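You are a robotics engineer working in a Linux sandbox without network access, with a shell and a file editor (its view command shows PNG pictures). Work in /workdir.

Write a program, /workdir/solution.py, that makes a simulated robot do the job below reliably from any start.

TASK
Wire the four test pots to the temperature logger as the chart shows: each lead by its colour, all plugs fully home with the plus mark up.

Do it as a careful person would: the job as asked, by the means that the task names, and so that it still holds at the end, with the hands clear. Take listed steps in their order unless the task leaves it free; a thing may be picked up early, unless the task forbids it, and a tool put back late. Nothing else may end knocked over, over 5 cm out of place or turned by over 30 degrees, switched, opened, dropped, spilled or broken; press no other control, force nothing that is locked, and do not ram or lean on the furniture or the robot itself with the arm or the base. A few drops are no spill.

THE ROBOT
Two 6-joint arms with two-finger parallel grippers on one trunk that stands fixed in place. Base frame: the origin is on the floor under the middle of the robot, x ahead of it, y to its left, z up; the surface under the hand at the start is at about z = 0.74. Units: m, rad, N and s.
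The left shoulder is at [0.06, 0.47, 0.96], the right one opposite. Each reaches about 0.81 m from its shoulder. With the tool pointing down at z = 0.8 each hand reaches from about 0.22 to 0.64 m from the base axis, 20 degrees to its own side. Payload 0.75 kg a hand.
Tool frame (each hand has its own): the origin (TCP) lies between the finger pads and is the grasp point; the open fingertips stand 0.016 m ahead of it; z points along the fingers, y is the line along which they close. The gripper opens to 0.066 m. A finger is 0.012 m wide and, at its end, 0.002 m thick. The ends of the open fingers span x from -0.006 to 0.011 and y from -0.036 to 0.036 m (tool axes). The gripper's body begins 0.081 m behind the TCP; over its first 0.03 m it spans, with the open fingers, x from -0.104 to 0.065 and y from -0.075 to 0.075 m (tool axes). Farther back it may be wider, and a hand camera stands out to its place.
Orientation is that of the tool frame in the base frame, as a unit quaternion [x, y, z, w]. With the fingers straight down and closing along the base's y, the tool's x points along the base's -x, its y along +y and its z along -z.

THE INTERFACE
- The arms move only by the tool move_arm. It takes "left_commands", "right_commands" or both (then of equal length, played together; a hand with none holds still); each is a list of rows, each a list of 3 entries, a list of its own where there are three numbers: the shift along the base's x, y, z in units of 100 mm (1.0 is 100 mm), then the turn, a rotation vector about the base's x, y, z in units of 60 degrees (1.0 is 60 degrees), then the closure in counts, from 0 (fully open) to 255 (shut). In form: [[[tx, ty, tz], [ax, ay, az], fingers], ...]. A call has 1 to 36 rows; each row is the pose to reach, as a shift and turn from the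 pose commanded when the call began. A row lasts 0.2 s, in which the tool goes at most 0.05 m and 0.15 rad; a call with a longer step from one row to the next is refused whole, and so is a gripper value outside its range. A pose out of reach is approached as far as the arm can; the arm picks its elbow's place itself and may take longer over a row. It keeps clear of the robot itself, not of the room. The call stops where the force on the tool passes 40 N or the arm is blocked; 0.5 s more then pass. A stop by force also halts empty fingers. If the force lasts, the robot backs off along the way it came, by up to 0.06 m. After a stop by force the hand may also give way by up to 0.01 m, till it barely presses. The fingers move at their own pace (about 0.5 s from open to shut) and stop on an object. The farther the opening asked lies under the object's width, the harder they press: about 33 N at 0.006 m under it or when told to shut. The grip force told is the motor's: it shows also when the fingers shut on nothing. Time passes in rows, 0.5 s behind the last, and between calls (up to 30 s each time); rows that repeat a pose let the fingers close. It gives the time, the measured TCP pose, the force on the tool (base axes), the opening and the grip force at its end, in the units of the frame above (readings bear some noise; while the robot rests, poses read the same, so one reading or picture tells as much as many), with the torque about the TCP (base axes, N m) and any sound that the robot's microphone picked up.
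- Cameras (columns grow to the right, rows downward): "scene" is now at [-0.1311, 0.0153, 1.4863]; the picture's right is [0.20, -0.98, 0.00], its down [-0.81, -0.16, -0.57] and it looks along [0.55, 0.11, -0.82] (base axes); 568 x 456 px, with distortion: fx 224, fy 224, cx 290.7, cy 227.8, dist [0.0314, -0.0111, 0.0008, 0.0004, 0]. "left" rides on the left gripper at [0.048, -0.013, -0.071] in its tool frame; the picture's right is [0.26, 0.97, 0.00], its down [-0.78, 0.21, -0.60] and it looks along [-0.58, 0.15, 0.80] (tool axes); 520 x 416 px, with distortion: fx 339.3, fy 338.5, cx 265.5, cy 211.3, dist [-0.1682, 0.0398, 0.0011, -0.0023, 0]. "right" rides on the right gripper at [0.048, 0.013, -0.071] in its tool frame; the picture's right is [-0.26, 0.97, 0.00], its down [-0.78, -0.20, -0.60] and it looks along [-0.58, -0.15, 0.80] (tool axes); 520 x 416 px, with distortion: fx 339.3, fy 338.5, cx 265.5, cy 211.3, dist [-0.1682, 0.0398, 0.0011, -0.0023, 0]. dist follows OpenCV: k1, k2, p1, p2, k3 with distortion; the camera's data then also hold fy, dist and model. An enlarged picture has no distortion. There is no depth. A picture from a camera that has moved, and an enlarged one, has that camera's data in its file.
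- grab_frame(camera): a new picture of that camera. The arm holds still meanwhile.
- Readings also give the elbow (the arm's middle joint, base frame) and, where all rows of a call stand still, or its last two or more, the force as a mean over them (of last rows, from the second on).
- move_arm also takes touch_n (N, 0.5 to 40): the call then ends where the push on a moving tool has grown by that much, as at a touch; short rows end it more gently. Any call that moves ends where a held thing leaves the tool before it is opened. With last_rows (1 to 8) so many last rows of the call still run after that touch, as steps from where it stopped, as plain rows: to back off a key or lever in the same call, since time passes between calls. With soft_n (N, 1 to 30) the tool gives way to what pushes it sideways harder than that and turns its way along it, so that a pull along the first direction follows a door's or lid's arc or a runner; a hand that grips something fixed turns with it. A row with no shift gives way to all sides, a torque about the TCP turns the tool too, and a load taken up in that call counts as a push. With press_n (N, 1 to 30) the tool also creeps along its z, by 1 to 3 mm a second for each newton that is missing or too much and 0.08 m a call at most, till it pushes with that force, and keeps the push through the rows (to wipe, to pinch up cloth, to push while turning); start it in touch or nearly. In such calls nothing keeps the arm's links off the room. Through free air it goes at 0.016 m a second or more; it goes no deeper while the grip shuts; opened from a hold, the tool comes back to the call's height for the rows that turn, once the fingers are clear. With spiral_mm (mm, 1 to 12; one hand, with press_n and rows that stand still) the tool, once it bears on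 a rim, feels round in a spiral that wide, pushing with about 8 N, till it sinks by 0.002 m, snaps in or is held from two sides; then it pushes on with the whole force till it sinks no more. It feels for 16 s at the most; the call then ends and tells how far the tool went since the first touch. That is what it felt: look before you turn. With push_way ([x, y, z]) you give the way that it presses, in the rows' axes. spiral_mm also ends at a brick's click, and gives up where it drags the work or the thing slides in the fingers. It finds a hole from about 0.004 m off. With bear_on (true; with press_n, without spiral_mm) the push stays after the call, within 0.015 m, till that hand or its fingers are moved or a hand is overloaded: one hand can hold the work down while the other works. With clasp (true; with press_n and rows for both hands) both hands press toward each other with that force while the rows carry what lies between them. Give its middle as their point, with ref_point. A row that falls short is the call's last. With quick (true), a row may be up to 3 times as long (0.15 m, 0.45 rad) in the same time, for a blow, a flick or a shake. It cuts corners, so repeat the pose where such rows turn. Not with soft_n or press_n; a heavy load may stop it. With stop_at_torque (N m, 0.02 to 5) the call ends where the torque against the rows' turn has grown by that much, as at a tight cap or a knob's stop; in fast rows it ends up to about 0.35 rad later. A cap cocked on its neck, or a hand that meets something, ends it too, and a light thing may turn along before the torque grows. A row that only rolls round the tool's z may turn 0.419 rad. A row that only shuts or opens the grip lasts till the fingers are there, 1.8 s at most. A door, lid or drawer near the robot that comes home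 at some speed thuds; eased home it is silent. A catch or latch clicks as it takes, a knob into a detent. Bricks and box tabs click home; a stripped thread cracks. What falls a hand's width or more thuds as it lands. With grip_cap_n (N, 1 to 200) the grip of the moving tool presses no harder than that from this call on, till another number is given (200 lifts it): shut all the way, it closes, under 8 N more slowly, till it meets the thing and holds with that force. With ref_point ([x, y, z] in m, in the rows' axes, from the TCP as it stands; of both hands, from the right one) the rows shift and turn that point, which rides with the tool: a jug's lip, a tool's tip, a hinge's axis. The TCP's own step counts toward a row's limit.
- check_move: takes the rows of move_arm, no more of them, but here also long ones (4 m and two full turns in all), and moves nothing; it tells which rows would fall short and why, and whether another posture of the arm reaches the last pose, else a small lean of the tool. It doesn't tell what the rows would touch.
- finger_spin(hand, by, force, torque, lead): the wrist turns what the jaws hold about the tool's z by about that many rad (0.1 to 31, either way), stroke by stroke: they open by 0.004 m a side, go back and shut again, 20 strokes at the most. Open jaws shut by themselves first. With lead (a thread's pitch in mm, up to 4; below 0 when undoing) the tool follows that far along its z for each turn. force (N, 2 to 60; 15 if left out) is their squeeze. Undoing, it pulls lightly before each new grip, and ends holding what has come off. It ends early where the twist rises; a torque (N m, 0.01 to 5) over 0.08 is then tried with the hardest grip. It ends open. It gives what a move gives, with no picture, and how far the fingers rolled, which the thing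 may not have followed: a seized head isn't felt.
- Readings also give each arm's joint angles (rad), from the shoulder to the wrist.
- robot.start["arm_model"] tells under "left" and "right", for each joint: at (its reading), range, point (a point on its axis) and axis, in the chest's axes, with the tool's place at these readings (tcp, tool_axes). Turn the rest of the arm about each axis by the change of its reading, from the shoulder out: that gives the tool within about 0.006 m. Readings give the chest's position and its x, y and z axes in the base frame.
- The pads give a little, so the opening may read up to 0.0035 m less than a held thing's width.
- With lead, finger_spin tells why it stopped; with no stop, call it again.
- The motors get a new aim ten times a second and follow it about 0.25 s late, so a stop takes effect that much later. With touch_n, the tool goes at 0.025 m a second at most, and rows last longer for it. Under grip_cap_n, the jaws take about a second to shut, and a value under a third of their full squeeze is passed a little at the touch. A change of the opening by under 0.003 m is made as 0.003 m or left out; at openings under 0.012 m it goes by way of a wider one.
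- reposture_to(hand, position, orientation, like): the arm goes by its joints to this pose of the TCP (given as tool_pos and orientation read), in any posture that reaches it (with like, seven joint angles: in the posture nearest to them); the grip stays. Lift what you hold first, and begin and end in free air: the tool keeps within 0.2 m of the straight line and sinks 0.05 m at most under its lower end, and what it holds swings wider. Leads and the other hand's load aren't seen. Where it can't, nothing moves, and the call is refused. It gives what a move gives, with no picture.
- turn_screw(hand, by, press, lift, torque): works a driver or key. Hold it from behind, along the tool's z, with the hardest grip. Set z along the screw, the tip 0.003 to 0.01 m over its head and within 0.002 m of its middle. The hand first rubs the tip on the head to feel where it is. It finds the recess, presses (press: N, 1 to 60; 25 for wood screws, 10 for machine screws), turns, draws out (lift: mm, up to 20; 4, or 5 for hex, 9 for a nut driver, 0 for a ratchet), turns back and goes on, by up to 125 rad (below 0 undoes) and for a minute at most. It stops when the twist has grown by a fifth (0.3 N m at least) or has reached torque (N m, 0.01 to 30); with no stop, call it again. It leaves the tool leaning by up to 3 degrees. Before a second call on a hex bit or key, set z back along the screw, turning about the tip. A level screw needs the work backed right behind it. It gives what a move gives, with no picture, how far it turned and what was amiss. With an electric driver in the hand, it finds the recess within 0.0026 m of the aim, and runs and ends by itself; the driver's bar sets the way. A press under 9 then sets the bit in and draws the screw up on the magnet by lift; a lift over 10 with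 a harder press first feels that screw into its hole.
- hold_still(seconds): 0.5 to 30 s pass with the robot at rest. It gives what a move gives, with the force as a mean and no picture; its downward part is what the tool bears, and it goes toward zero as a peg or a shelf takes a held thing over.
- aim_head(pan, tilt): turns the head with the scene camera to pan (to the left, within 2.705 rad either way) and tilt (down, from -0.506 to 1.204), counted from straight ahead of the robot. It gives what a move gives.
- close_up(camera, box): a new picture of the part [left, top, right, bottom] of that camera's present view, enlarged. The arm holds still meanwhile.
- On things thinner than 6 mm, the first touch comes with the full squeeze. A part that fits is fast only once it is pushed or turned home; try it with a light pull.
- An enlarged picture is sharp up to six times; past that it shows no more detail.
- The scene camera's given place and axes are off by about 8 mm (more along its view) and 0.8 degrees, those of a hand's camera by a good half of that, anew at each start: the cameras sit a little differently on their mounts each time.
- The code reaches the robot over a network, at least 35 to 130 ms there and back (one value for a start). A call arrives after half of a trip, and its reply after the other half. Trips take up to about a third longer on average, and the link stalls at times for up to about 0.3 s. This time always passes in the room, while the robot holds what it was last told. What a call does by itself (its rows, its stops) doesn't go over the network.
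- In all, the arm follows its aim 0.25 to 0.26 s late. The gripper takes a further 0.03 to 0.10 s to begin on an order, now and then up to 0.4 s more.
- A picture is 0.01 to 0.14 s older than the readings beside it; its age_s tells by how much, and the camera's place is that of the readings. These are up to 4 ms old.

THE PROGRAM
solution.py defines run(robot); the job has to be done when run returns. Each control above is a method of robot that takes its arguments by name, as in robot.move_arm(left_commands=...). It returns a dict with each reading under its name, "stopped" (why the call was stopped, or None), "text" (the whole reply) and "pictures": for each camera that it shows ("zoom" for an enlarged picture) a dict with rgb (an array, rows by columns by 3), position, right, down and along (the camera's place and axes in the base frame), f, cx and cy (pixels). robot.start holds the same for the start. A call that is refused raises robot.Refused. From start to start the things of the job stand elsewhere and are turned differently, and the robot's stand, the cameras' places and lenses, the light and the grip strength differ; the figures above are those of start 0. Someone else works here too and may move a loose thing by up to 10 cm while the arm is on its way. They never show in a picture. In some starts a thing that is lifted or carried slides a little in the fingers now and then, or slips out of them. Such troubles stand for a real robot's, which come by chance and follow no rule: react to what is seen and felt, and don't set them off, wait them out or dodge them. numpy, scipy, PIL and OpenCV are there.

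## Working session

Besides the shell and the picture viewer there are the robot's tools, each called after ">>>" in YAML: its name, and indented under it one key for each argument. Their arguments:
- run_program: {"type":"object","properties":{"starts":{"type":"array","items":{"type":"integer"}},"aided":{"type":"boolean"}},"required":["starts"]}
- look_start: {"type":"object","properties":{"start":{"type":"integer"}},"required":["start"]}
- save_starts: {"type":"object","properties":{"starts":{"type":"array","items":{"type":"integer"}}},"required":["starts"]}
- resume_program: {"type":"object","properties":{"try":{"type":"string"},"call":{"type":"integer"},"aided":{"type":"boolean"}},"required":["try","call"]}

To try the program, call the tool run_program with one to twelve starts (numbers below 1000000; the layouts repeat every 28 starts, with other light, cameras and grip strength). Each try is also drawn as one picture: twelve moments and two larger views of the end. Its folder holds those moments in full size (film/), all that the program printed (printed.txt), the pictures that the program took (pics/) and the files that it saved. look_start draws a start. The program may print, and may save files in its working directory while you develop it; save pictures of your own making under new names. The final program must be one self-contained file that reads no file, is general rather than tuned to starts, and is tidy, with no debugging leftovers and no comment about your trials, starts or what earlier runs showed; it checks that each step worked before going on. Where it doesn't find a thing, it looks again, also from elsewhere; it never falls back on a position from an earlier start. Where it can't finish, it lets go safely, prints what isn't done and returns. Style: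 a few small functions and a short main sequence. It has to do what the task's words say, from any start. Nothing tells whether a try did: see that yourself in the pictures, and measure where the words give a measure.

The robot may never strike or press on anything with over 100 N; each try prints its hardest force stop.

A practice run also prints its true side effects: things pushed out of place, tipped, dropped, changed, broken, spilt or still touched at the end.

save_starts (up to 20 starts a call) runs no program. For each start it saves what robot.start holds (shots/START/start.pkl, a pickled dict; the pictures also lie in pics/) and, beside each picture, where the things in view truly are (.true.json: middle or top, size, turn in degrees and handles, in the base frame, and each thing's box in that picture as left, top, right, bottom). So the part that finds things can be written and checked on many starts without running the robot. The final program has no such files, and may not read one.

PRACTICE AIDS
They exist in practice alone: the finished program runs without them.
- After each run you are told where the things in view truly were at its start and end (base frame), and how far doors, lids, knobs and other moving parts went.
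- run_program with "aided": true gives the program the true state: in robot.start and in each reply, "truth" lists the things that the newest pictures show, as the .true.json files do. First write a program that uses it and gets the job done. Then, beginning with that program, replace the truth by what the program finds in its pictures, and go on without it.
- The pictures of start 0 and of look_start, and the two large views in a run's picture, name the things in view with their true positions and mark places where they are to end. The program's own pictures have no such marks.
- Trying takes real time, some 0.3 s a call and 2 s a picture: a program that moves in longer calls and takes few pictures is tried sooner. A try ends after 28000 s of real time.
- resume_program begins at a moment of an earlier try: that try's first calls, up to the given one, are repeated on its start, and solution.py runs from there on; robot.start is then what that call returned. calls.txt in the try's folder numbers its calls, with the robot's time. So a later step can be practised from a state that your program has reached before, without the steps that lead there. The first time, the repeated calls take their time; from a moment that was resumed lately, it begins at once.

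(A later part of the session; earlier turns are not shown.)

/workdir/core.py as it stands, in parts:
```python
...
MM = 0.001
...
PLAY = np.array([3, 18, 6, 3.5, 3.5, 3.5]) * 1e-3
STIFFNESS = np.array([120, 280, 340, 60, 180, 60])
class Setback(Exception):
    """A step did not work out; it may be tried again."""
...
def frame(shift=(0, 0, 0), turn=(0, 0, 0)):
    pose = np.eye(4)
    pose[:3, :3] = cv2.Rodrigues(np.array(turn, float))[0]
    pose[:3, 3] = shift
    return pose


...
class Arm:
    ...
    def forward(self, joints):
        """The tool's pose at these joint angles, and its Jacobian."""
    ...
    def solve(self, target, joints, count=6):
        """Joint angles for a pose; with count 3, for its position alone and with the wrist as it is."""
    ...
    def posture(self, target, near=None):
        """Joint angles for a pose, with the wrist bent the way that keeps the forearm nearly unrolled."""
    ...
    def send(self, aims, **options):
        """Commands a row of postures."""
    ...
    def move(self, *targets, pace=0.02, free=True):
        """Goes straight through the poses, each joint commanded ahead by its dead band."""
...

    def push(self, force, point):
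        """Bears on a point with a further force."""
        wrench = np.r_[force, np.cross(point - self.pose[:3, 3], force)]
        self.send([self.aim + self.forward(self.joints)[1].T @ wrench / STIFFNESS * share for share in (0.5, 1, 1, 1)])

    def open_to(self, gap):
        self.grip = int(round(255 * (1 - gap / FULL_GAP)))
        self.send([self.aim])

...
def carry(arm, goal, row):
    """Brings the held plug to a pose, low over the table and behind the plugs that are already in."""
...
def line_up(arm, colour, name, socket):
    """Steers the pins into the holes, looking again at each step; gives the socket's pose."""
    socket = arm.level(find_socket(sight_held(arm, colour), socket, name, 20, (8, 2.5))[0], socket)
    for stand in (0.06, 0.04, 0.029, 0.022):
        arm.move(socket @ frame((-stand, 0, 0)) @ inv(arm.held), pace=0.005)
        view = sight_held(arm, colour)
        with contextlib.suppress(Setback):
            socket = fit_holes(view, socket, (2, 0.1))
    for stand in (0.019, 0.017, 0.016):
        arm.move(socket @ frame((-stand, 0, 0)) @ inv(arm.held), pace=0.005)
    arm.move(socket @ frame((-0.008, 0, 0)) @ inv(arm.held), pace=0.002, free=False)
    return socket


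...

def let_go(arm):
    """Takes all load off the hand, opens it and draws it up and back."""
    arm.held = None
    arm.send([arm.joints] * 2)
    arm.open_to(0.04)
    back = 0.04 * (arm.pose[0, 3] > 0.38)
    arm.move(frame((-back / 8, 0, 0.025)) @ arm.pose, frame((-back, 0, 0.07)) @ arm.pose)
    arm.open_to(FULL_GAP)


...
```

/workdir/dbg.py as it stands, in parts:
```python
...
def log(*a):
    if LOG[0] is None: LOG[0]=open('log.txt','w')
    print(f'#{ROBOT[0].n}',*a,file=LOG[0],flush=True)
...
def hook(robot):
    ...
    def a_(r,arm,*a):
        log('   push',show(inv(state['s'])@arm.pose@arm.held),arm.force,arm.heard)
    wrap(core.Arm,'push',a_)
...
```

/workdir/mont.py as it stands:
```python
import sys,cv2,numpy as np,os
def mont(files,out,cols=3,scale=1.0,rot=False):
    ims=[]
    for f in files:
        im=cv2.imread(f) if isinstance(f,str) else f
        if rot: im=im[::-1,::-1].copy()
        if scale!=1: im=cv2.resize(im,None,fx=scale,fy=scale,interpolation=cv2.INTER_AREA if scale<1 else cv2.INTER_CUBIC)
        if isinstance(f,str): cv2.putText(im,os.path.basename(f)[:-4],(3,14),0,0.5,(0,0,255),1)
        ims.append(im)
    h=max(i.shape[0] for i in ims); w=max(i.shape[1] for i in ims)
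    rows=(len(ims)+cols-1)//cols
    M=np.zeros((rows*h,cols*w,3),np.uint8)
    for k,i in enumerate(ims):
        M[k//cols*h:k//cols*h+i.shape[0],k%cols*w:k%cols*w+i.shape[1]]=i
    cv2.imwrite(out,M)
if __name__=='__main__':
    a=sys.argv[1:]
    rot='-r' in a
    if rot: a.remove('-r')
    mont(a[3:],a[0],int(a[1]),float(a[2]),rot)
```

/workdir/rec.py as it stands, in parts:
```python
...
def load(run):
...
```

View /workdir/v/m.png

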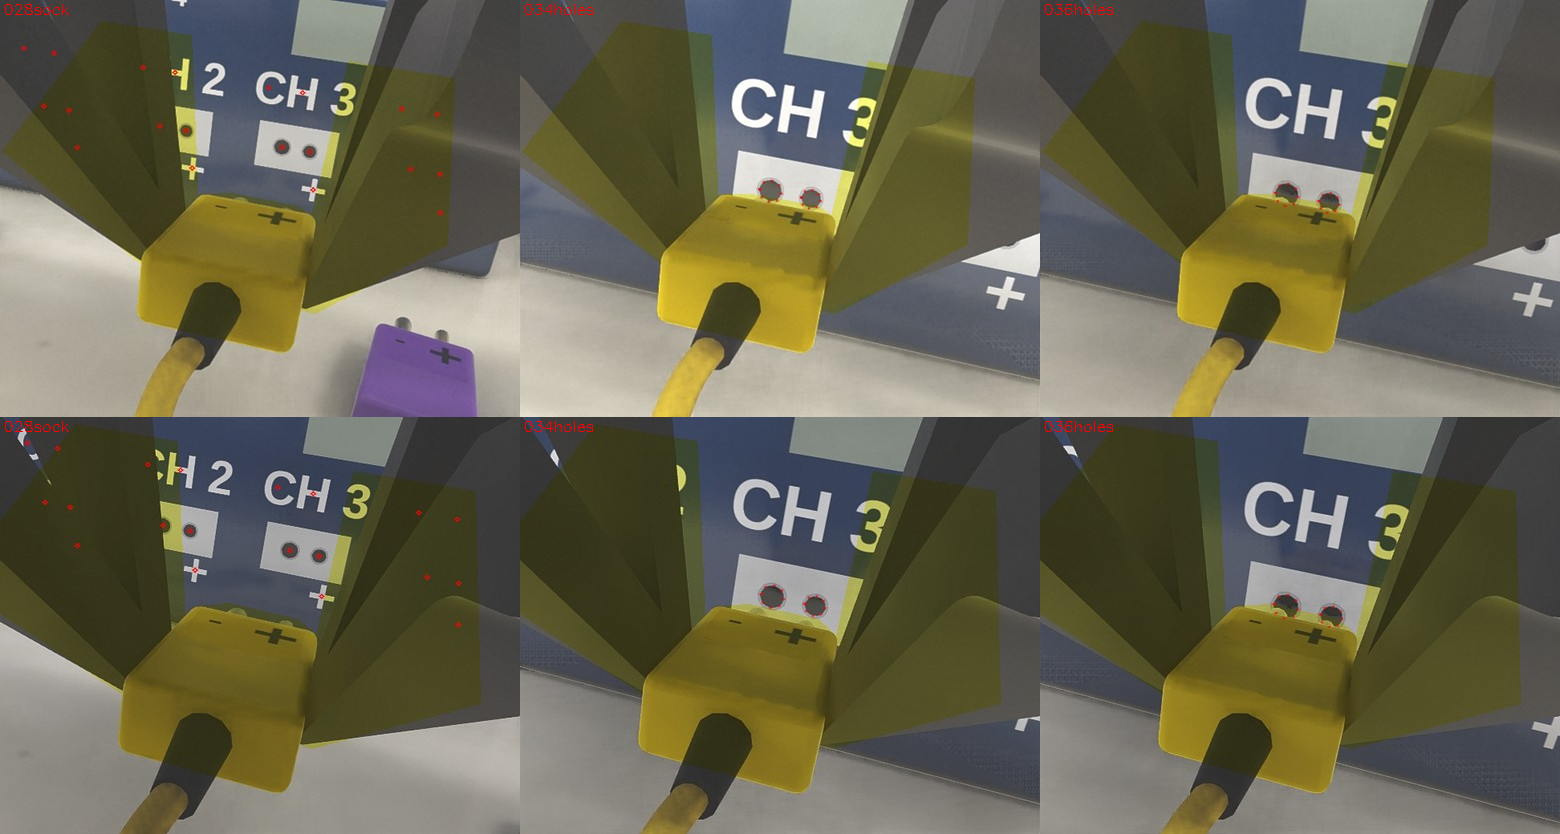

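```bash
cd /workdir; python3 - <<'E'
s=open('core.py').read()
a=s.index('    def push(self'); b=s.index('    def open_to')
s=s[:a]+'''    def glide(self, aim):
        """Eases the command over to another posture."""
        count = int(abs(aim - self.aim).max() / 0.025) + 2
        self.send([self.aim + (aim - self.aim) * share / count for share in range(1, count + 1)])

    def push(self, plug, force):
        """Bears on the held plug along its pins, at a pose, with this force beyond the joints' friction."""
        joints = self.solve(plug @ inv(self.held), self.joints)
        pose, jacobian = self.forward(joints)
        way = plug[:3, 0] * np.sign(force)
        torques = jacobian.T @ np.r_[way, np.cross(plug[:3, 3] - pose[:3, 3], way)] * abs(force)
        turning = np.linalg.lstsq(jacobian, np.r_[way, 0, 0, 0], rcond=1e-3)[0]
        self.glide(joints + np.clip(turning / 0.3, -1, 1) * PLAY + torques / STIFFNESS)

'''+s[b:]
a=s.index('    for stand in (0.019, 0.017'); b=s.index('def let_go')
s=s[:a]+'''    arm.move(*(socket @ frame((-stand, 0, 0)) @ inv(arm.held) for stand in (0.016, 0.008)), pace=0.002, free=False)
    return socket


def depth(arm, socket):
    return (inv(socket) @ arm.pose @ arm.held)[0, 3]


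def press_home(arm, socket):
    """Pushes straight on, harder and harder, until the plug snaps in."""
    force = 0
    for _ in range(16):
        force = min(force + np.clip((36 - norm(arm.force)) / 2, -2, 3.5), 27)
        arm.push(socket @ frame((depth(arm, socket) + MM, 0, 0)), force)
        if "snap" in arm.heard:
            return
        if force > 6 and depth(arm, socket) < -0.011:
            raise Setback("the pins missed the holes")
    raise Setback("the plug did not snap home")


def draw_out(arm, socket):
    """Pulls the pins straight out of the holes."""
    for force in np.arange(1, 24, 2):
        if depth(arm, socket) > -0.016:
            arm.push(socket @ frame((depth(arm, socket) - 2 * MM, 0, 0)), -force)
    arm.glide(arm.joints)


def plug_in(arm, bench, colour, name):
    socket = arm.shift @ bench.sockets[name]
    stand_off = frame((-0.095, 0, 0.004))
    carry(arm, socket @ stand_off, arm.shift @ bench.row)
    for _ in range(3):
        try:
            socket = line_up(arm, colour, name, socket)
            return press_home(arm, socket)
        except Setback as setback:
            if arm.gap < 0.02:
                raise
            print(f"{name}: {setback}")
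            draw_out(arm, socket)
            arm.move(socket @ stand_off @ inv(arm.held), pace=0.01)
    raise Setback(f"the {colour} plug did not go into {name}")


'''+s[b:]
s=s.replace('    arm.send([arm.joints] * 2)\n','    arm.glide(arm.joints)\n')
open('core.py','w').write(s)
d=open('dbg.py').read()
d=d.replace("log('   push',show","log('   push',round(float(a[1]),1),show")
open('dbg.py','w').write(d)
E
```

```text
(no output)
```

>>> run_program:
  starts: [4,3]

```text
start 4: the program crashed; ended at 481 s after 339 calls; force stops 0; side effects: none; picture: runs/014_start4/film.png
truly, at the start (base frame, m): yellow lead middle [0.353, 0.098, 0.743]; yellow plug middle [0.462, 0.12, 0.746], turned -97.0 degrees; yellow plug middle [0.454, 0.05, 0.746], turned -98.0 degrees; green lead middle [0.261, -0.271, 0.742]; green plug middle [0.362, -0.223, 0.746], turned -83.0 degrees; green plug middle [0.37, -0.293, 0.746], turned -83.0 degrees; orange lead middle [0.248, 0.368, 0.742]; orange plug middle [0.359, 0.37, 0.746], turned -107.0 degrees; orange plug middle [0.339, 0.303, 0.746], turned -107.0 degrees; purple lead middle [0.328, -0.051, 0.743]; purple plug middle [0.439, -0.038, 0.746], turned -101.0 degrees; purple plug middle [0.426, -0.106, 0.746], turned -101.0 degrees
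truly, at the end (base frame, m): yellow lead middle [0.445, 0.145, 0.765]; yellow plug middle [0.512, 0.34, 0.78], turned -90.0 degrees; yellow plug middle [0.512, 0.004, 0.78], turned -88.0 degrees; green lead middle [0.403, 0.173, 0.756]; green plug middle [0.512, 0.225, 0.78], turned -91.0 degrees; green plug middle [0.512, 0.105, 0.78], turned -90.0 degrees; orange lead middle [0.248, 0.368, 0.742]; orange plug middle [0.359, 0.37, 0.746], turned -107.0 degrees; orange plug middle [0.339, 0.303, 0.746], turned -107.0 degrees; purple lead middle [0.446, -0.074, 0.771]; purple plug middle [0.512, 0.055, 0.78], turned -90.0 degrees; purple plug middle [0.511, -0.279, 0.78], turned -92.0 degrees
CH 3: the socket's holes are not in view
purple lead: the purple plug doesn't show its plus mark
purple lead: the fingers did not close on the purple plug's sides
CH 2: the socket's holes are not in view
CH 2: the socket's holes are not in view
CH 2: the socket's holes are not in view
purple lead: the purple plug did not go into CH 2
orange lead: the orange plug is not where it was
Traceback (most recent call last):
  File "solution.py", line 5, in run
    robot=Rec(robot); dbg.hook(robot); core.main(robot)
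                                       ~~~~~~~~~^^^^^^^
  File "/workdir/core.py", line 863, in main
    move_plug(arms, bench, *next_move(arms, bench, leads))
    ~~~~~~~~~^^^^^^^^^^^^^^^^^^^^^^^^^^^^^^^^^^^^^^^^^^^^^
  File "/workdir/core.py", line 750, in move_plug
    pick(arm, arm.shift @ plug, lead.colour, tilt)
    ~~~~^^^^^^^^^^^^^^^^^^^^^^^^^^^^^^^^^^^^^^^^^^
  File "/workdir/dbg.py", line 24, in g
    try: r=f(*a,**k)
           ~^^^^^^^^
  File "/workdir/core.py", line 653, in pick
    arm.move(raised(plug, 0.055) @ hold, pace=0.03)
    ~~~~~~~~^^^^^^^^^^^^^^^^^^^^^^^^^^^^^^^^^^^^^^^
  File "/workdir/core.py", line 476, in move
    self.send(aims[at:at + 36])
    ~~~~~~~~~^^^^^^^^^^^^^^^^^^
  File "/workdir/dbg.py", line 24, in g
    try: r=f(*a,**k)
           ~^^^^^^^^
  File "/workdir/core.py", line 457, in send
    self.take(self.robot.move_arm(**{self.side + "_commands": rows}, **options))
              ~~~~~~~~~~~~~~~~~~~^^^^^^^^^^^^^^^^^^^^^^^^^^^^^^^^^^^^^^^^^^^^^^
  File "/workdir/rec.py", line 11, in call
    r=getattr(s._r,name)(**kw); s.n+=1; s.last=r
Refused: row 1 steps farther than a row can; nothing moved

start 3: the program crashed; ended at 234 s after 174 calls; force stops 1, the hardest at 40 N; side effects: none; picture: runs/014_start3/film.png
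truly, at the start (base frame, m): yellow lead middle [0.382, 0.254, 0.743]; yellow plug middle [0.492, 0.279, 0.746], turned -95.0 degrees; yellow plug middle [0.481, 0.211, 0.746], turned -91.0 degrees; green lead middle [0.278, -0.241, 0.742]; green plug middle [0.383, -0.201, 0.746], turned -88.0 degrees; green plug middle [0.385, -0.271, 0.746], turned -88.0 degrees; orange lead middle [0.35, 0.359, 0.743]; orange plug middle [0.427, 0.435, 0.746], turned -66.0 degrees; orange plug middle [0.467, 0.373, 0.747], turned -67.0 degrees; purple lead middle [0.32, -0.047, 0.742]; purple plug middle [0.43, -0.068, 0.746], turned -119.0 degrees; purple plug middle [0.396, -0.129, 0.746], turned -119.0 degrees
truly, at the end (base frame, m): yellow lead middle [0.399, 0.142, 0.749]; yellow plug middle [0.495, 0.279, 0.746], turned -64.0 degrees; yellow plug middle [0.512, 0.005, 0.78], turned -90.0 degrees; green lead middle [0.248, -0.258, 0.742]; green plug middle [0.32, -0.227, 0.746], turned -91.0 degrees; green plug middle [0.385, -0.271, 0.746], turned -88.0 degrees; orange lead middle [0.344, 0.344, 0.743]; orange plug middle [0.427, 0.435, 0.746], turned -66.0 degrees; orange plug middle [0.448, 0.351, 0.746], turned -55.0 degrees; purple lead middle [0.42, -0.11, 0.755]; purple plug middle [0.512, 0.055, 0.78], turned -90.0 degrees; purple plug middle [0.512, -0.28, 0.78], turned -90.0 degrees
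CH 3: the pins missed the holes
CH 3: the left arm was stopped: stopped in row 2 (left hand): the force on the tool passed its limit at 40 N (the readings are from after the stop); the commanded pose is now the measured one
Traceback (most recent call last):
  File "/workdir/core.py", line 750, in move_plug
    pick(arm, arm.shift @ plug, lead.colour, tilt)
              ^^^^^^^^^
AttributeError: 'NoneType' object has no attribute 'shift'

During handling of the above exception, another exception occurred:

Traceback (most recent call last):
  File "solution.py", line 5, in run
    robot=Rec(robot); dbg.hook(robot); core.main(robot)
                                       ~~~~~~~~~^^^^^^^
  File "/workdir/core.py", line 863, in main
    move_plug(arms, bench, *next_move(arms, bench, leads))
    ~~~~~~~~~^^^^^^^^^^^^^^^^^^^^^^^^^^^^^^^^^^^^^^^^^^^^^
  File "/workdir/core.py", line 760, in move_plug
    let_go(arm)
    ~~~~~~^^^^^
  File "/workdir/core.py", line 737, in let_go
    arm.held = None
    ^^^^^^^^
AttributeError: 'NoneType' object has no attribute 'held' and no __dict__ for setting new attributes
```

```bash
cd /workdir; cut -c1-150 runs/014_start4/log.txt | grep -v -e 'holes \[' -e '   plug' | head -120; python3 mont.py v/m.png 2 1 $(ls runs/014_start4/ov/*map.jpg | head -12)
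```

```text
#9    sock 20 [-31.7 -25.1   2.5] [-1.2 -0.2 -5.3]
#9 bearings left [-29.1 -14.3   1.5] [-0.  0. -0.] lean [-4.6  0.6 -3. ] mount [ 1.9 -0.8  3.7]
#12    sock 18 [-21.   11.   -3.6] [ 3.5  2.1 -1.6]
#12 bearings right [-19.4   8.1  -4. ] [ 0. -0. -0.] lean [ 1.6 -1.2 -3.8] mount [ 0.3 -6.  -4.4]
#16 MOVE yellow CH 3 from [480.9  43. ] -10 to socket
#16  pick left yellow 36 [451.8  28.7] -10
#26   held [-1.2  0.5 -0.6] [-0.3  0.1 -0. ] gap 0.024
#27  line_up CH 3 q [1.29, -0.79, 0.82]
#28    sock none at [-94.3   1.7   2.1] [ 0.4 -0.1  0.4]
#28 line_up FAILED the socket's holes are not in view
#30  line_up CH 3 q [1.28, -0.79, 0.82]
#31    sock 4 [1.7 2.  1.4] [ 0.1 -0.7  0.9] at [-96.7  -0.8   2.1] [-0.   0.6 -0.9]
#40   entered [-10.  -0.  -0.] [0.1 0.2 0.2] [-13.1  17.6   3.9] held [-1.2  0.5 -0.6] [-0.4  0.2  0. ] q [0.97, -0.69, 0.86]
#41    push 3.5 [-9.1  0.3  0.1] [-0.   0.1  0.2] [-8.4  4.5  3.1] 
#42    push 7.0 [-6.   1.1 -0.2] [ 0.2  0.1 -0.1] [-13.    7.9   2.2] 
#43    push 10.5 [-3.7  1.3 -0.3] [ 0. -0. -0.] [-20.6  13.7   3. ] 
#44    push 14.0 [1.3 1.5 0. ] [-0.  -0.  -0.2] [-16.2  -0.7   0.5] snap
#52 MOVE purple CH 2 from [466.9 -45. ] -10 to socket
#52  pick left purple 33 [437.8 -59.3] -10
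#59   no plus
#59 sight_plug FAILED the purple plug doesn't show its plus mark
#59 pick FAILED the purple plug doesn't show its plus mark
#67 MOVE purple CH 2 from [460.9 -59. ] -10 to socket
#67  pick left purple 36 [431.8 -73.3] -10
#76 pick FAILED the fingers did not close on the purple plug's sides
#84 MOVE purple CH 2 from [462.9 -63. ] -10 to socket
#84  pick left purple 36 [433.8 -77.3] -10
#94   held [-1.6  0.8 -4.8] [0.2 0.8 0.5] gap 0.024
#95  line_up CH 2 q [1.56, -0.95, 0.73]
#96    sock none at [-95.7  -0.1   7. ] [ 0.3 -0.7 -0. ]
#96 line_up FAILED the socket's holes are not in view
#98  line_up CH 2 q [1.56, -0.93, 0.72]
#99    sock none at [-95.9  -0.    5.1] [-0.3 -0.   0.3]
#99 line_up FAILED the socket's holes are not in view
#101  line_up CH 2 q [1.56, -0.94, 0.71]
#102    sock none at [-94.3   0.3   4.9] [-0.1 -0.  -0. ]
#102 line_up FAILED the socket's holes are not in view
#106   put [-0.4  0.4  0.7] [-0.  -0.1  0.1] [-3.   5.5  3.8]
#114 MOVE purple CH 2 from [460.1 -67.9] -20 to socket
#114  pick left purple 33 [431.  -82.2] -20
#124   held [-1.4  0.7 -2.8] [0.1 0.4 0.1] gap 0.024
#125  line_up CH 2 q [1.51, -0.84, 0.74]
#126    sock 4 [ 1.  -1.4 -3.4] [-0.8  0.8 -1.1] at [-96.3  -3.6  13.6] [ 0.7 -1.5  1. ]
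#135   entered [-10.8  -0.1  -0.5] [0.3 0.1 0.2] [-13.   14.2   4.2] held [-1.7  0.6 -2.7] [ 0.1  0.4 -0.1] q [1.26, -0.69, 0.71]
#136    push 3.5 [-9.4  0.8 -0. ] [ 0.4  0.1 -0.1] [-11.6   9.1   2.7] 
#137    push 7.0 [-7.1  1.2 -0.2] [ 0.6 -0.1 -0.2] [-12.8   5.5   1.8] 
#138    push 10.5 [-4.5  1.4 -0.3] [ 0.4 -0.2 -0. ] [-14.8   3.2   2.1] 
#139    push 14.0 [-1.1  1.6 -0.2] [ 0.2 -0.2 -0.3] [-19.1   3.6   1.6] 
#140    push 17.5 [1.8 1.9 0. ] [ 0.3 -0.1  0.2] [-30.2   8.9   5.4] snap
#148 MOVE yellow pot 1 from [488.9 113. ] -10 to socket
#148  pick left yellow 26 [459.8  98.7] -10
#158   held [-0.8  0.7 -0.4] [0.9 0.6 0.6] gap 0.024
#159  line_up pot 1 q [2.39, -1.35, 0.16]
#160    sock 2 [ 3.9  0.7 -5.9] [ 0.2 -0.  -0.2] at [-98.7  -3.8  15.9] [-0.6 -0.1 -0.1]
#169   entered [-9.3  0.5 -0.8] [ 0.3 -0.  -0. ] [-10.8   3.5   3.9] held [-0.6  0.7 -0.5] [0.9 0.6 0.6] q [2.05, -0.54, 0.19]
#170    push 3.5 [-8.6  0.6 -0.7] [ 0.3 -0.1  0.3] [-10.4   3.3   4. ] 
#171    push 7.0 [-5.9  0.9 -0.5] [ 0.2 -0.4  0.2] [-9.2  0.4  2.5] 
#172    push 10.5 [-4.5  1.3 -0.3] [ 0.2 -0.1 -0.1] [-16.5   2.1   3.7] 
#173    push 14.0 [-2.2  1.6 -0.3] [ 0.5 -0.1 -0.2] [-21.4   3.    3.4] 
#174    push 17.5 [1.8 1.7 0. ] [ 0.2 -0.4 -0.1] [-16.3   1.2   1.4] snap
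#182 MOVE purple pot 4 from [ 449.  -121.1] -50 to socket
#182  pick right purple 26 [ 429.6 -113. ] -50
#192   held [-0.8 -0.2 -1. ] [-0.2  0.5  0.1] gap 0.024
#193  line_up pot 4 q [2.19, -0.61, 0.34]
#194    sock 8 [3.  0.5 8.5] [ 0.9 -2.  -0.9] at [-99.7   1.6   3.5] [0.1 3.7 1. ]
#203   entered [-10.8   0.4  -0.1] [ 0.1  0.2 -0.6] [-11.2  -3.1   5.5] held [-0.7 -0.1 -1. ] [-0.2  0.8  0. ] q [1.91, -0.57, 0.36]
#204    push 3.5 [-8.7  0.1 -0.1] [-0.  -0.1 -0.4] [-6.9  0.1  3.3] 
#205    push 7.0 [-6.4 -0.5 -0.2] [ 0.1 -0.1 -0.3] [-12.7  -2.6   2. ] 
#206    push 10.5 [-4.7 -0.6 -0.1] [-0.  -0.1 -0.4] [-19.3  -2.7   3.2] 
#207    push 14.0 [-1.  -0.9  0.1] [-0.2 -0.3 -0.1] [-15.   -0.7   1.8] snap
#215 MOVE green pot 2 from [ 386.9 -227. ] 10 to [355.  45.]
#215  pick right green 26 [ 367.5 -218.9] 10
#225   held [-2.  -0.1 -0.9] [ 0.   0.9 -0.2] gap 0.024
#227   put [0.3 0.4 0.5] [-0.1 -0.1 -0.2] [ -3.2 -12.1   4.7]
#235 MOVE green CH 1 from [ 369.9 -290.1] -70 to [385.   0.]
#235  pick right green 26 [ 350.4 -282. ] -70
#245   held [ 0.2 -0.5 -1.2] [-0.2  0.6 -1. ] gap 0.024
#247   put [1.5 0.7 0.9] [0.3 0.2 0.1] [ -4.  -10.2   3.9]
#255 MOVE green pot 2 from [352.1  49.9] 20 to socket
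#255  pick left green 22 [323.   35.5] 20
#265   held [ 2.1  0.7 -1.2] [-0.1  0.7  0.1] gap 0.024
#266  line_up pot 2 q [2.07, -0.52, 0.4]
#267    sock 7 [9.5 5.2 4. ] [ 1.3 -1.4 -0.4] at [-108.2   -7.7    4.6] [-1.7  2.6  0.2]
#276   entered [-9.8  0.3 -0.4] [0.1 0.2 0.1] [-12.6   7.    4.4] held [ 2.2  0.7 -1.2] [-0.1  0.6  0.2] q [1.77, -0.42, 0.47]
#277    push 3.5 [-8.8  1.  -0.4] [0.2 0.3 0.1] [-12.3   5.3   2.8] 
#278    push 7.0 [-6.5  0.8 -0.3] [ 0.3  0.3 -0.2] [-12.1   2.9   0.7] 
#279    push 10.5 [-4.2  1.  -0.4] [ 0.4  0.1 -0.6] [-18.4   4.7   2.1] 
#280    push 14.0 [-2.2  1.5 -0.2] [ 0.3  0.1 -0.3] [-24.5   5.    2.3] 
#281    push 17.5 [ 1.4  1.6 -0.2] [ 0.2  0.  -0.3] [-22.2   1.1   1. ] snap
#289 MOVE green CH 1 from [378.6  -4.9] -60 to socket
#289  pick left green 26 [349.5 -19.2] -60
#299   held [-3.2  0.6 -1.6] [-0.1  0.9  0.1] gap 0.024
#300  line_up CH 1 q [1.64, -0.72, 0.72]
#301    sock 4 [ 4.2  1.5 -3.1] [-3.8  0.6  0.5] at [-100.5   -2.1    7.5] [ 5.3 -1.4 -1.3]
#310   entered [-10.2  -0.   -0.2] [0.1 0.2 0.4] [-11.8  11.4   3.7] held [-3.3  0.6 -1.7] [ 0.   1.  -0.1] q [1.4, -0.55, 0.65]
#311    push 3.5 [-8.9  0.4 -0.1] [0.1 0.1 0. ] [-8.7  2.6  1.7] 
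#312    push 7.0 [-6.   0.7 -0.1] [ 0.1 -0.2 -0.2] [-13.1   6.9   0.3] 
#313    push 10.5 [-4.3  1.1 -0.1] [ 0.1 -0.3  0. ] [-18.6   8.1   3.2] 
#314    push 14.0 [-2.   1.1 -0.3] [-0.  -0.3  0.1] [-19.7   3.6   2.1] 
#315    push 17.5 [ 1.3  1.6 -0.1] [ 0.  -0.2  0. ] [-27.3   6.6   3. ] snap
#323 MOVE orange pot 3 from [362.1 294.1] -20 to [355. -15.]
#323  pick left orange 26 [333.  279.8] -20
#325 sight_plug FAILED the orange plug is not where it was
#325 pick FAILED the orange plug is not where it was
#333 MOVE orange pot 3 from [362.1 294.1] -20 to [355. -15.]
#333  pick left orange 26 [333.  279.8] -20
```

View /workdir/v/m.png

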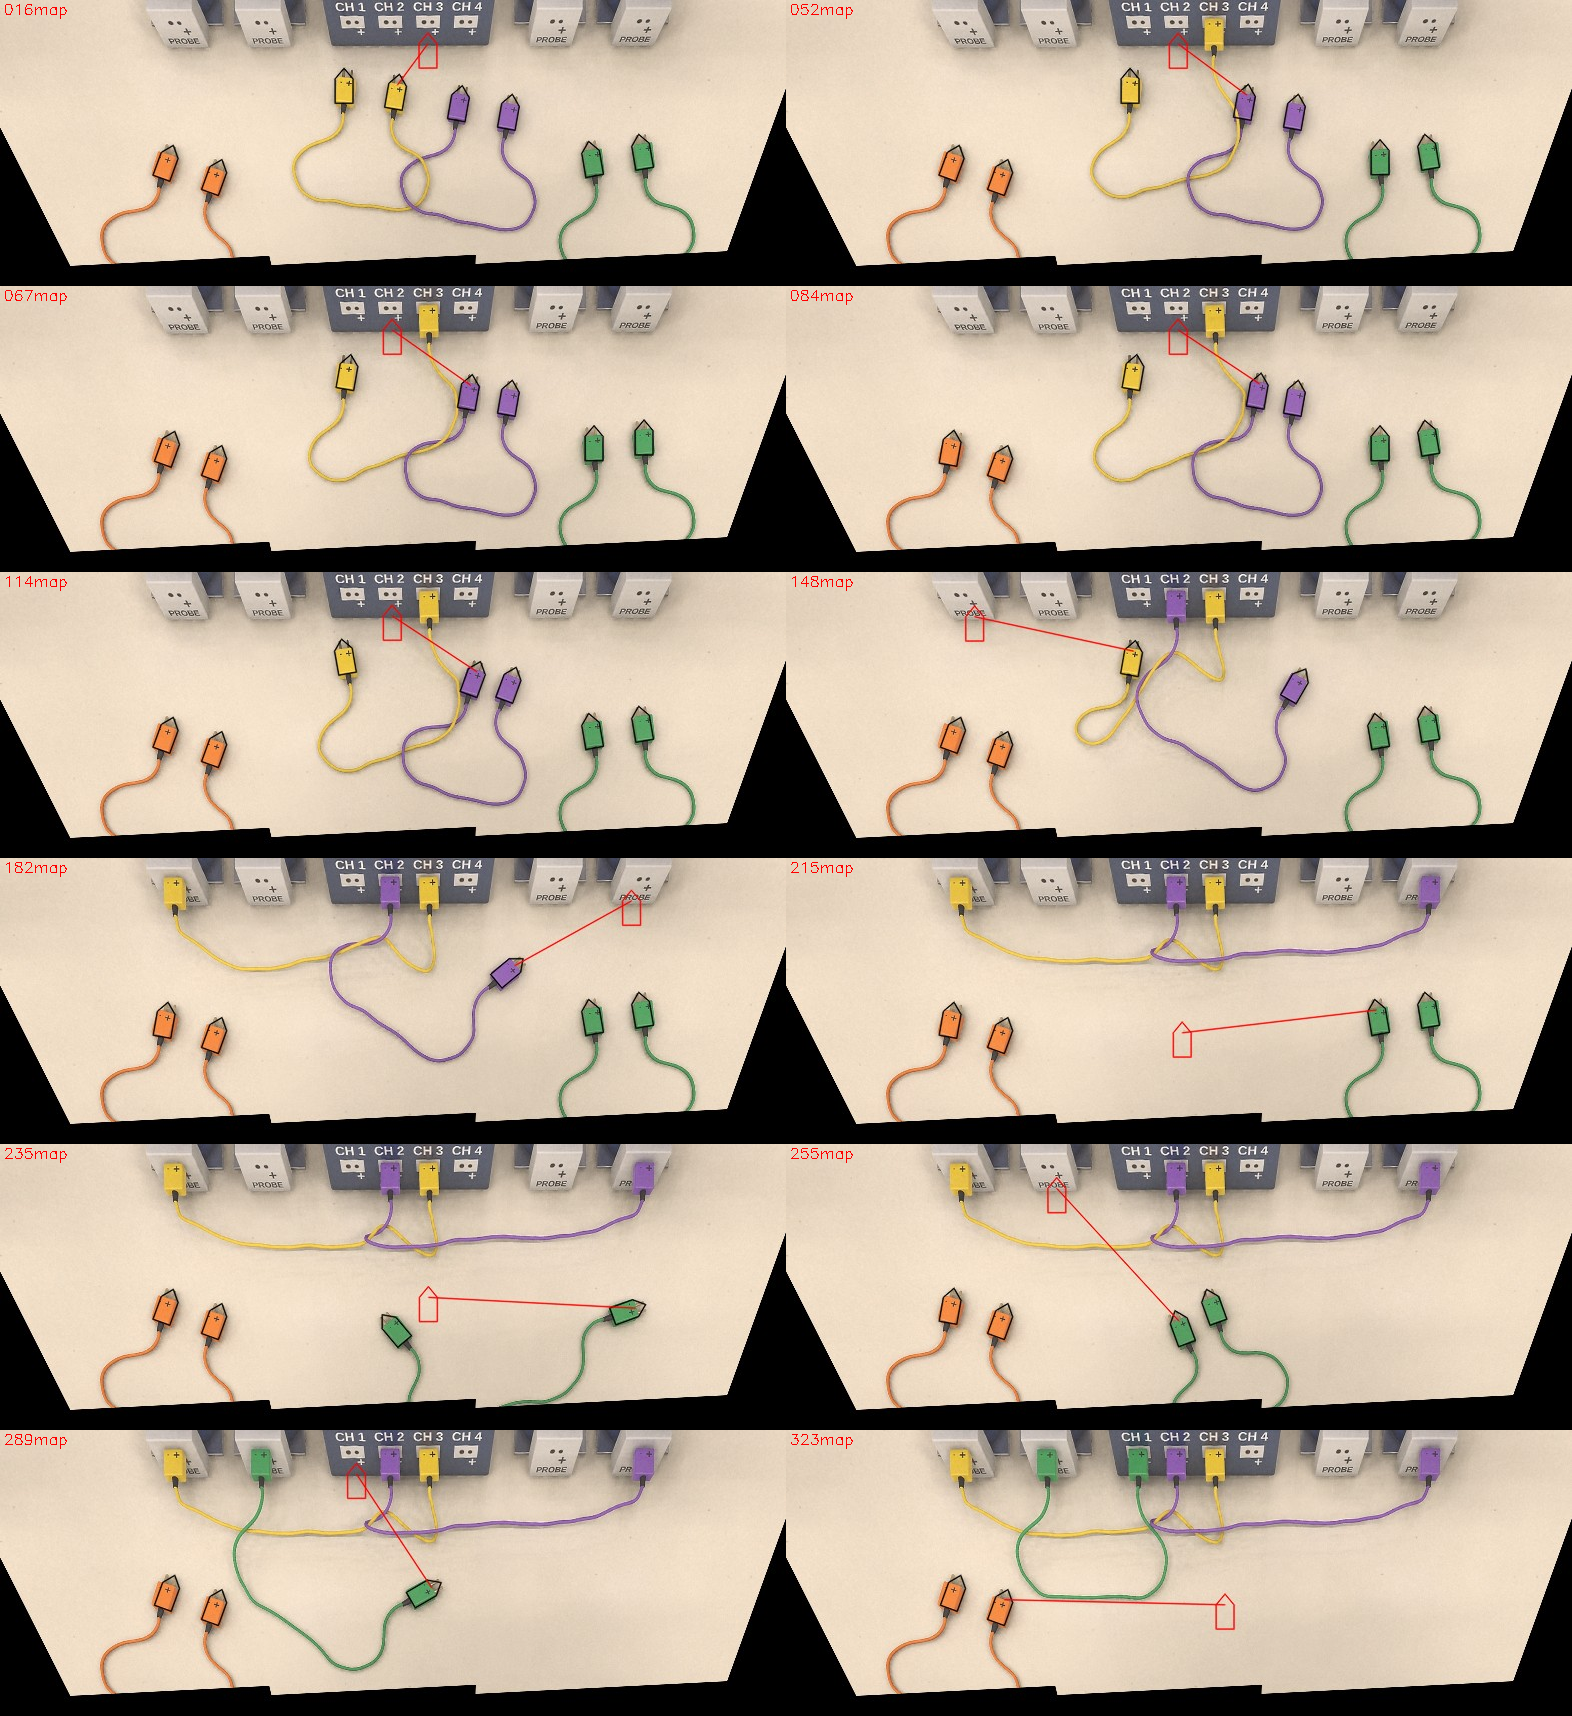

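```bash
cd /workdir; cut -c1-150 runs/014_start3/log.txt | grep -v -e '   plug' | sed -n '5,48p'; grep MOVE runs/014_start3/log.txt; tail -8 runs/014_start4/calls.txt; ls runs/014_start4/pics | tail -12; python3 mont.py v/m.png 3 1 runs/014_start4/ov/{028sockfail,096sockfail,102sockfail,059plug,073plug,094plug}.jpg
```

```text
#16 MOVE yellow CH 3 from [489.2 202. ] 0 to socket
#16  pick left yellow 36 [503.  216.2] 0
#26   held [0.9 0.7 0.7] [-0.1 -1.   1.6] gap 0.0239
#27  line_up CH 3 q [1.27, -0.71, 0.86]
#28    sock 4 [-3.1 -1.3 -2.6] [ 0.2  0.3 -0.4] at [-92.6   2.2   0.2] [ 0.4 -0.3  0.1]
#30    holes [ 0.7  0.2 -0.1] at [-60.4   0.6  -1.3] [ 0.3 -0.1 -0. ]
#32    holes [ 0.4  0.2 -0.5] at [-41.1  -1.    0.7] [-0.1  0.2 -0.1]
#34    holes [ 0.1 -0.   0. ] at [-29.7   1.7  -0.9] [-0.1  0.1  0.3]
#36    holes [-0.9 -0.1  0.1] at [-20.9  -0.4  -1.6] [-0.2 -0.2 -0.3]
#37   entered [-13.1  -1.3  -0. ] [0.2 0.6 0.8] [-18.1  18.6   7.1] held [1.  0.7 0.7] [ 0.1 -1.1  1.4] q [0.92, -0.59, 0.94]
#38    push 3.5 [-12.9  -0.8  -2.2] [0.2 0.6 0.6] [-6.5 -2.4  5.4] 
#39    push 7.0 [-12.5  -0.6  -2.5] [0.3 0.5 0.4] [-22.   14.5   5.6] 
#39 press_home FAILED the pins missed the holes
#40    push -1.0 [-16.2  -3.5  -3.7] [ 0.3  0.4 -0.1] [ 10.  -15.7  -4.7] 
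#42  line_up CH 3 q [1.26, -0.7, 0.88]
#43    sock 5 [-1.  -0.2  0.4] [-0.   0.5 -0.6] at [-93.3  -1.9   1.5] [ 0.1 -4.4 -0.3]
#45    holes [ 0.8 -0.9 -0.4] at [-61.5   1.2   4.5] [-0.8 -0.5  0.1]
#47    holes [ 0.2 -0.2 -0.3] at [-40.7   0.1  -1.6] [0.2 0.5 0.2]
#49    holes [-0.4  0.  -0.4] at [-28.1   0.3   0.7] [-0.   0.1 -0.2]
#51    holes [-0.5 -0.   0.1] at [-21.9  -0.8  -0.4] [-0.2 -0.2 -0.3]
#52   entered [-12.5  -0.8  -0.5] [-0.1  0.1  0. ] [-14.8  13.7   5.4] held [0.7 0.5 2.1] [-0.4 -5.   0.7] q [0.86, -0.5, 0.99]
#53    push 3.5 [-12.4  -0.8  -0.5] [0.1 0.2 0.2] [-5.6 -4.3  6.9] 
#54    push 7.0 [-10.1   0.5  -2.5] [ 0.2 -0.4 -0.3] [-3.7 -6.2  1.6] 
#55    push 10.5 [-8.7  0.7 -2. ] [ 0.3 -0.1 -0.6] [-21.   10.3   1.7] 
#56    push 14.0 [-6.   0.4 -1.8] [ 0.1 -0.1 -0.3] [-24.5   9.5   1.5] 
#57 send FAILED the left arm was stopped: stopped in row 2 (left hand): the force on the tool passed its limit at 40 N (the readings are from after th
#57 push FAILED the left arm was stopped: stopped in row 2 (left hand): the force on the tool passed its limit at 40 N (the readings are from after th
#57 press_home FAILED the left arm was stopped: stopped in row 2 (left hand): the force on the tool passed its limit at 40 N (the readings are from af
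#58    push -1.0 [-6.1  0.3 -1.8] [-0.  -0.4  0.2] [ 17.3 -17.8  -3.2] 
#59    push -3.0 [-6.2  0.3 -1.7] [-0.1 -0.6  0. ] [ 12.9 -10.1  -4.7] 
#60    push -5.0 [-7.8  0.2 -1.7] [ 0.1 -0.3  0.1] [12.7 -7.9 -3.5] 
#61    push -7.0 [-11.7  -0.5  -2.2] [ 0.1 -0.2  0.3] [10.5 -7.3  0.4] 
#62    push -9.0 [-33.  -14.6  -7.6] [ 0.4  1.  -1.7] [ 10.3 -14.3  -2.9] 
#64  line_up CH 3 q [1.22, -0.59, 0.91]
#65    sock 5 [-0.2  0.3  1.2] [-0.2  0.4  0.4] at [-94.5   2.9  -1.6] [ 0.9 -3.8 -1.2]
#67    holes [ 0.7 -0.6 -0.8] at [-61.6  -0.4   6. ] [-0.5 -0.4 -0. ]
#69    holes [ 0.1  0.2 -0.4] at [-40.7  -1.   -1.1] [-0.1 -0.2 -0.1]
#71    holes [ 0.5  0.  -0.5] at [-29.    0.3   0.6] [ 0.   0.5 -0.2]
#73    holes [-0.7  0.2  0.1] at [-21.1   0.6  -0.3] [ 0.3 -0.2 -0. ]
#74   entered [-10.7  -0.6   0.3] [0.1 0.3 0.8] [-18.4  21.1   5. ] held [0.2 0.3 3.3] [-0.4 -8.3  0.3] q [0.72, -0.41, 1.1]
#75    push 3.5 [-6.7  0.   0. ] [-0.1 -0.1  0.6] [  3.3 -11.4   7.4] 
#76    push 7.0 [-5.9 -0.2 -0.1] [-0.4  0.1  0.1] [-19.5  14.1   1.8] 
#77    push 10.5 [-4.9 -0.1 -0.3] [-0.1  0.1  0.2] [-25.3  14.5   2.4] 
#78    push 13.9 [-1.   0.3 -0.2] [-0.6 -0.1  0.1] [-9.  -8.6 -1.3] snap
#16 MOVE yellow CH 3 from [489.2 202. ] 0 to socket
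#86 MOVE purple CH 2 from [434.9 -86.6] -30 to socket
#119 MOVE green pot 2 from [ 387.2 -210. ] 0 to [ 325. -240.]
#139 MOVE purple pot 4 from [ 399.1 -149. ] -40 to socket
#174 MOVE yellow pot 1 from [502.9 278.6] 30 to [ 310. -315.]
331 470.3 s close_up
332 470.4 s close_up
333 470.5 s close_up
334 474.5 s move_arm
335 475.5 s move_arm
336 477.9 s move_arm
337 478.9 s move_arm
338 480.5 s move_arm
361_zoom.json
361_zoom.png
362_zoom.json
362_zoom.png
364_zoom.json
364_zoom.png
371_zoom.json
371_zoom.png
372_zoom.json
372_zoom.png
373_zoom.json
373_zoom.png[ WARN:0@0.012] global loadsave.cpp:275 findDecoder imread_('runs/014_start4/ov/073plug.jpg'): can't open/read file: check file path/integrity
Traceback (most recent call last):
  File "/workdir/mont.py", line 20, in <module>
    mont(a[3:],a[0],int(a[1]),float(a[2]),rot)
    ~~~~^^^^^^^^^^^^^^^^^^^^^^^^^^^^^^^^^^^^^^
  File "/workdir/mont.py", line 10, in mont
    h=max(i.shape[0] for i in ims); w=max(i.shape[1] for i in ims)
  File "/workdir/mont.py", line 10, in <genexpr>
    h=max(i.shape[0] for i in ims); w=max(i.shape[1] for i in ims)
          ^^^^^^^
AttributeError: 'NoneType' object has no attribute 'shape'
```

View /workdir/v/m.png

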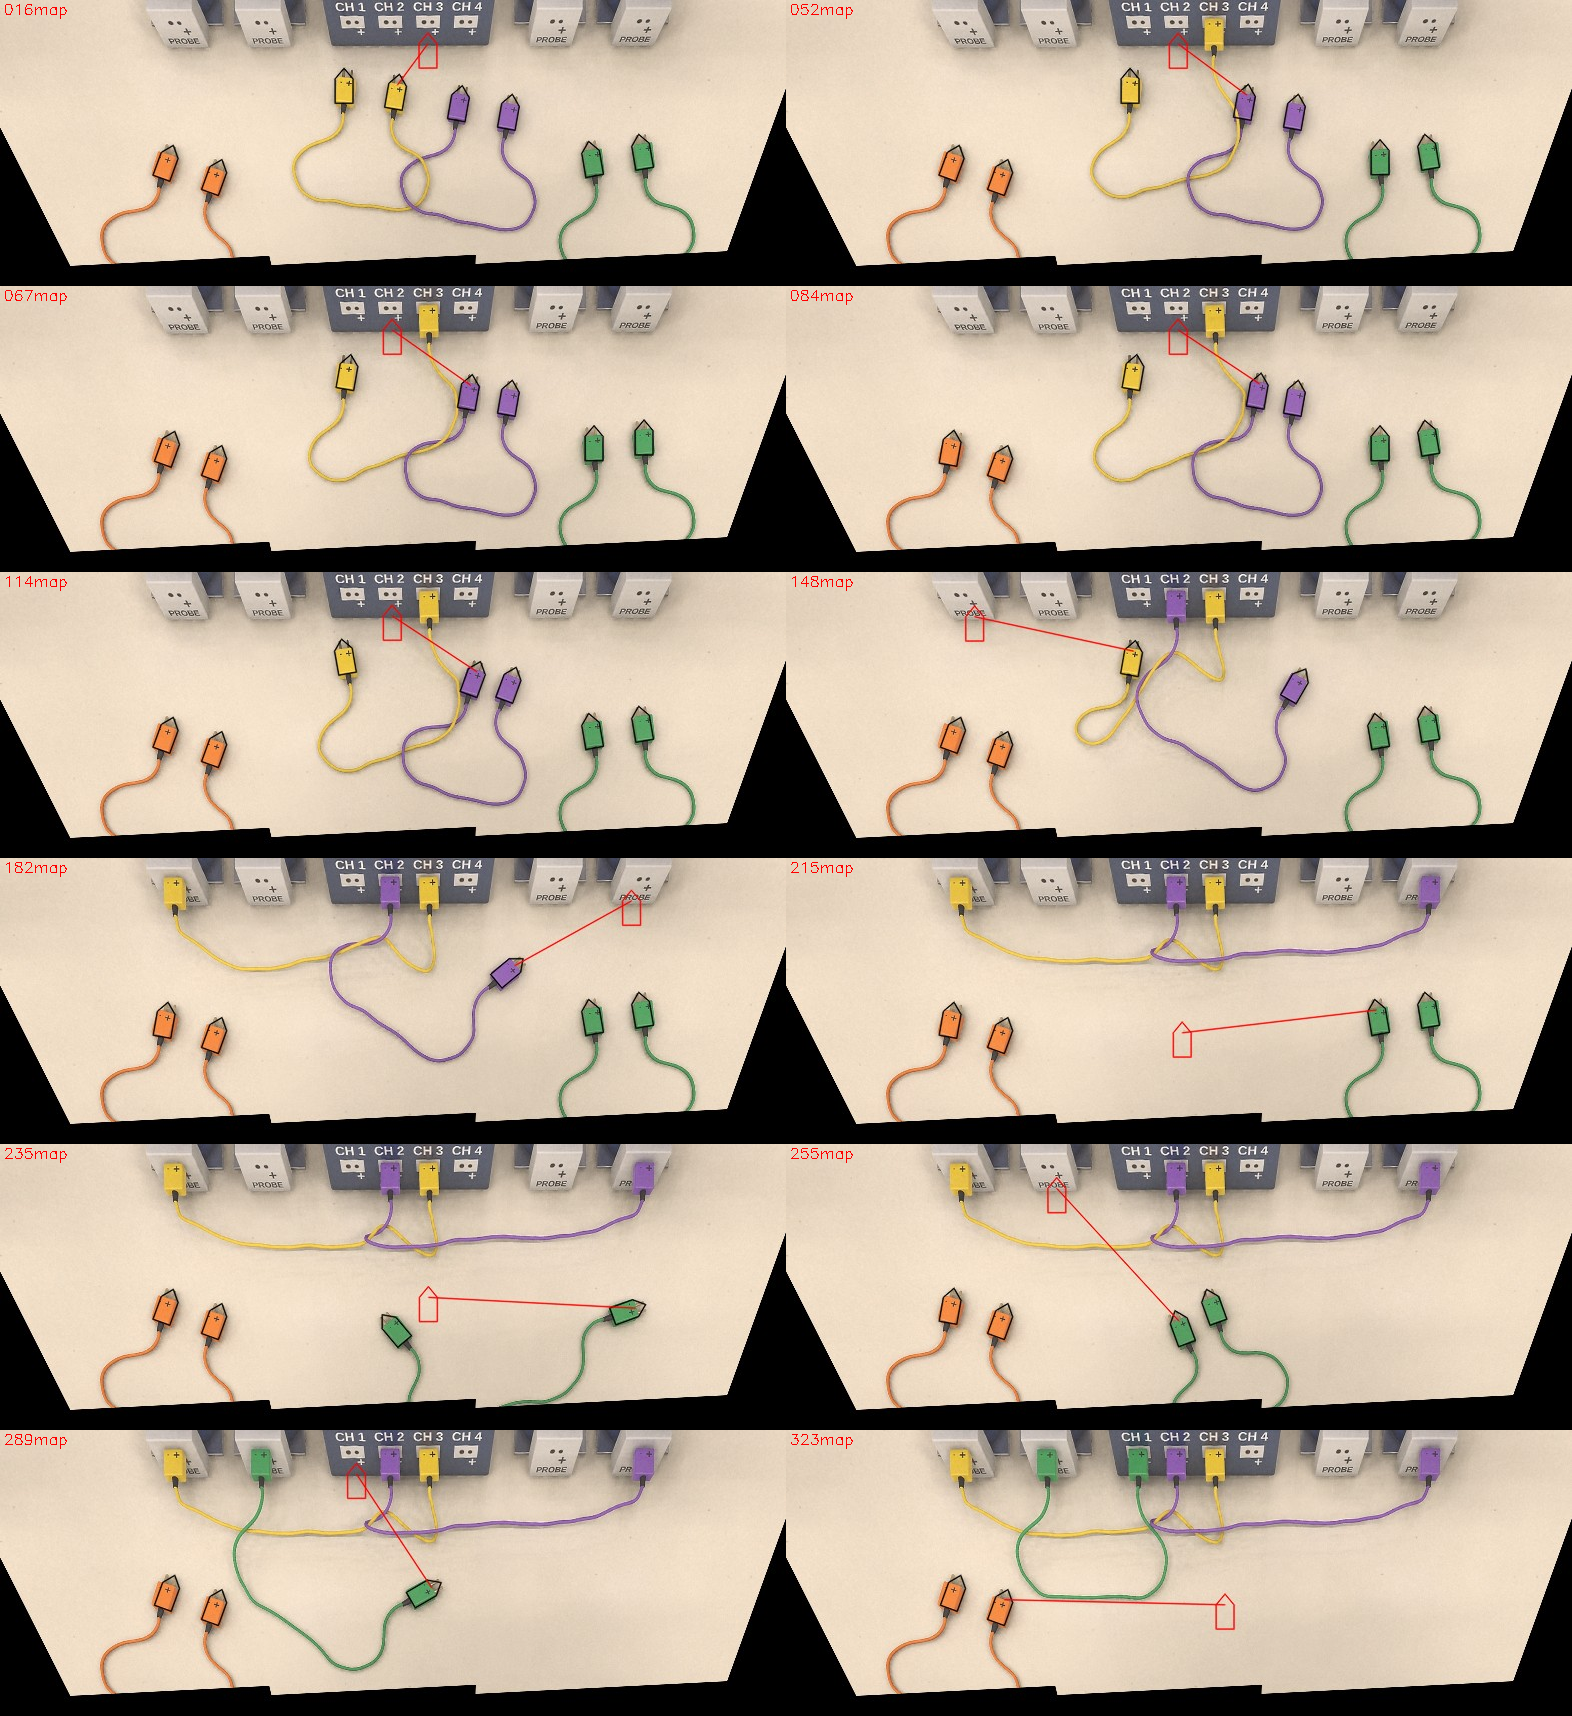

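```bash
cd /workdir; python3 - <<'E'
import rec,cv2
from mont import mont
L=rec.load('014_start4')
o='runs/014_start4/ov/'
ims=[o+f+'.jpg' for f in ('028sockfail','096sockfail','059plug','094plug')]+[L[325][2]['pictures']['zoom']['rgb'][::-1,::-1,::-1].copy()]
z=L[15][2]['pictures']['zoom']['rgb'][200:400,170:420,::-1]
ims.append(cv2.resize(z,None,fx=2.08,fy=2.08,interpolation=cv2.INTER_CUBIC))
mont(ims,'v/m.png',3,1)
for i in range(323,340):
    if i<len(L): print(i,L[i][0],len(L[i][1].get('left_commands',[])),L[i][2].get('left_joint angles'),L[i][2].get('left_tool_pos'),L[i][2].get('stopped'))
E
```

```text
323 close_up 0 None None None
324 move_arm 13 [0.681, 0.068, 0.0, 2.59, 1.656, -0.096, -1.424] [0.3135, 0.2893, 0.813] None
325 close_up 0 None None None
326 move_arm 3 [0.682, 0.068, 0.0, 2.588, 1.719, -0.099, -1.477] [0.3132, 0.2893, 0.8131] None
327 move_arm 1 [0.682, 0.068, 0.0, 2.588, 1.731, -0.098, -1.489] [0.3131, 0.2893, 0.8131] None
328 move_arm 23 [0.681, -0.195, 0.0, 2.515, -0.276, 0.351, 0.506] [0.3149, 0.288, 0.8855] None
329 move_arm 1 [0.682, -0.197, 0.0, 2.513, -0.297, 0.36, 0.538] [0.3152, 0.2889, 0.8864] None
330 move_arm 12 [-0.34, -0.339, 0.0, 2.129, 0.084, 1.351, -0.415] [0.3007, 0.5376, 0.9981] None
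331 close_up 0 None None None
332 close_up 0 None None None
333 close_up 0 None None None
334 move_arm 2 [-0.34, -0.337, 0.0, 2.126, 0.082, 1.354, -0.414] [0.3007, 0.5382, 0.999] None
335 move_arm 1 [-0.339, -0.339, 0.0, 2.126, 0.079, 1.354, -0.41] [0.3007, 0.5382, 0.9991] None
336 move_arm 9 [-0.339, -0.365, 0.0, 1.902, 0.072, 1.595, -0.387] [0.3008, 0.5392, 1.0718] None
337 move_arm 1 [-0.339, -0.367, 0.0, 1.902, 0.072, 1.597, -0.386] [0.3006, 0.5394, 1.0726] None
338 move_arm 5 [-0.346, -0.342, 0.0, 2.133, 0.082, 1.346, -0.424] [0.3001, 0.5393, 0.9979] None
```

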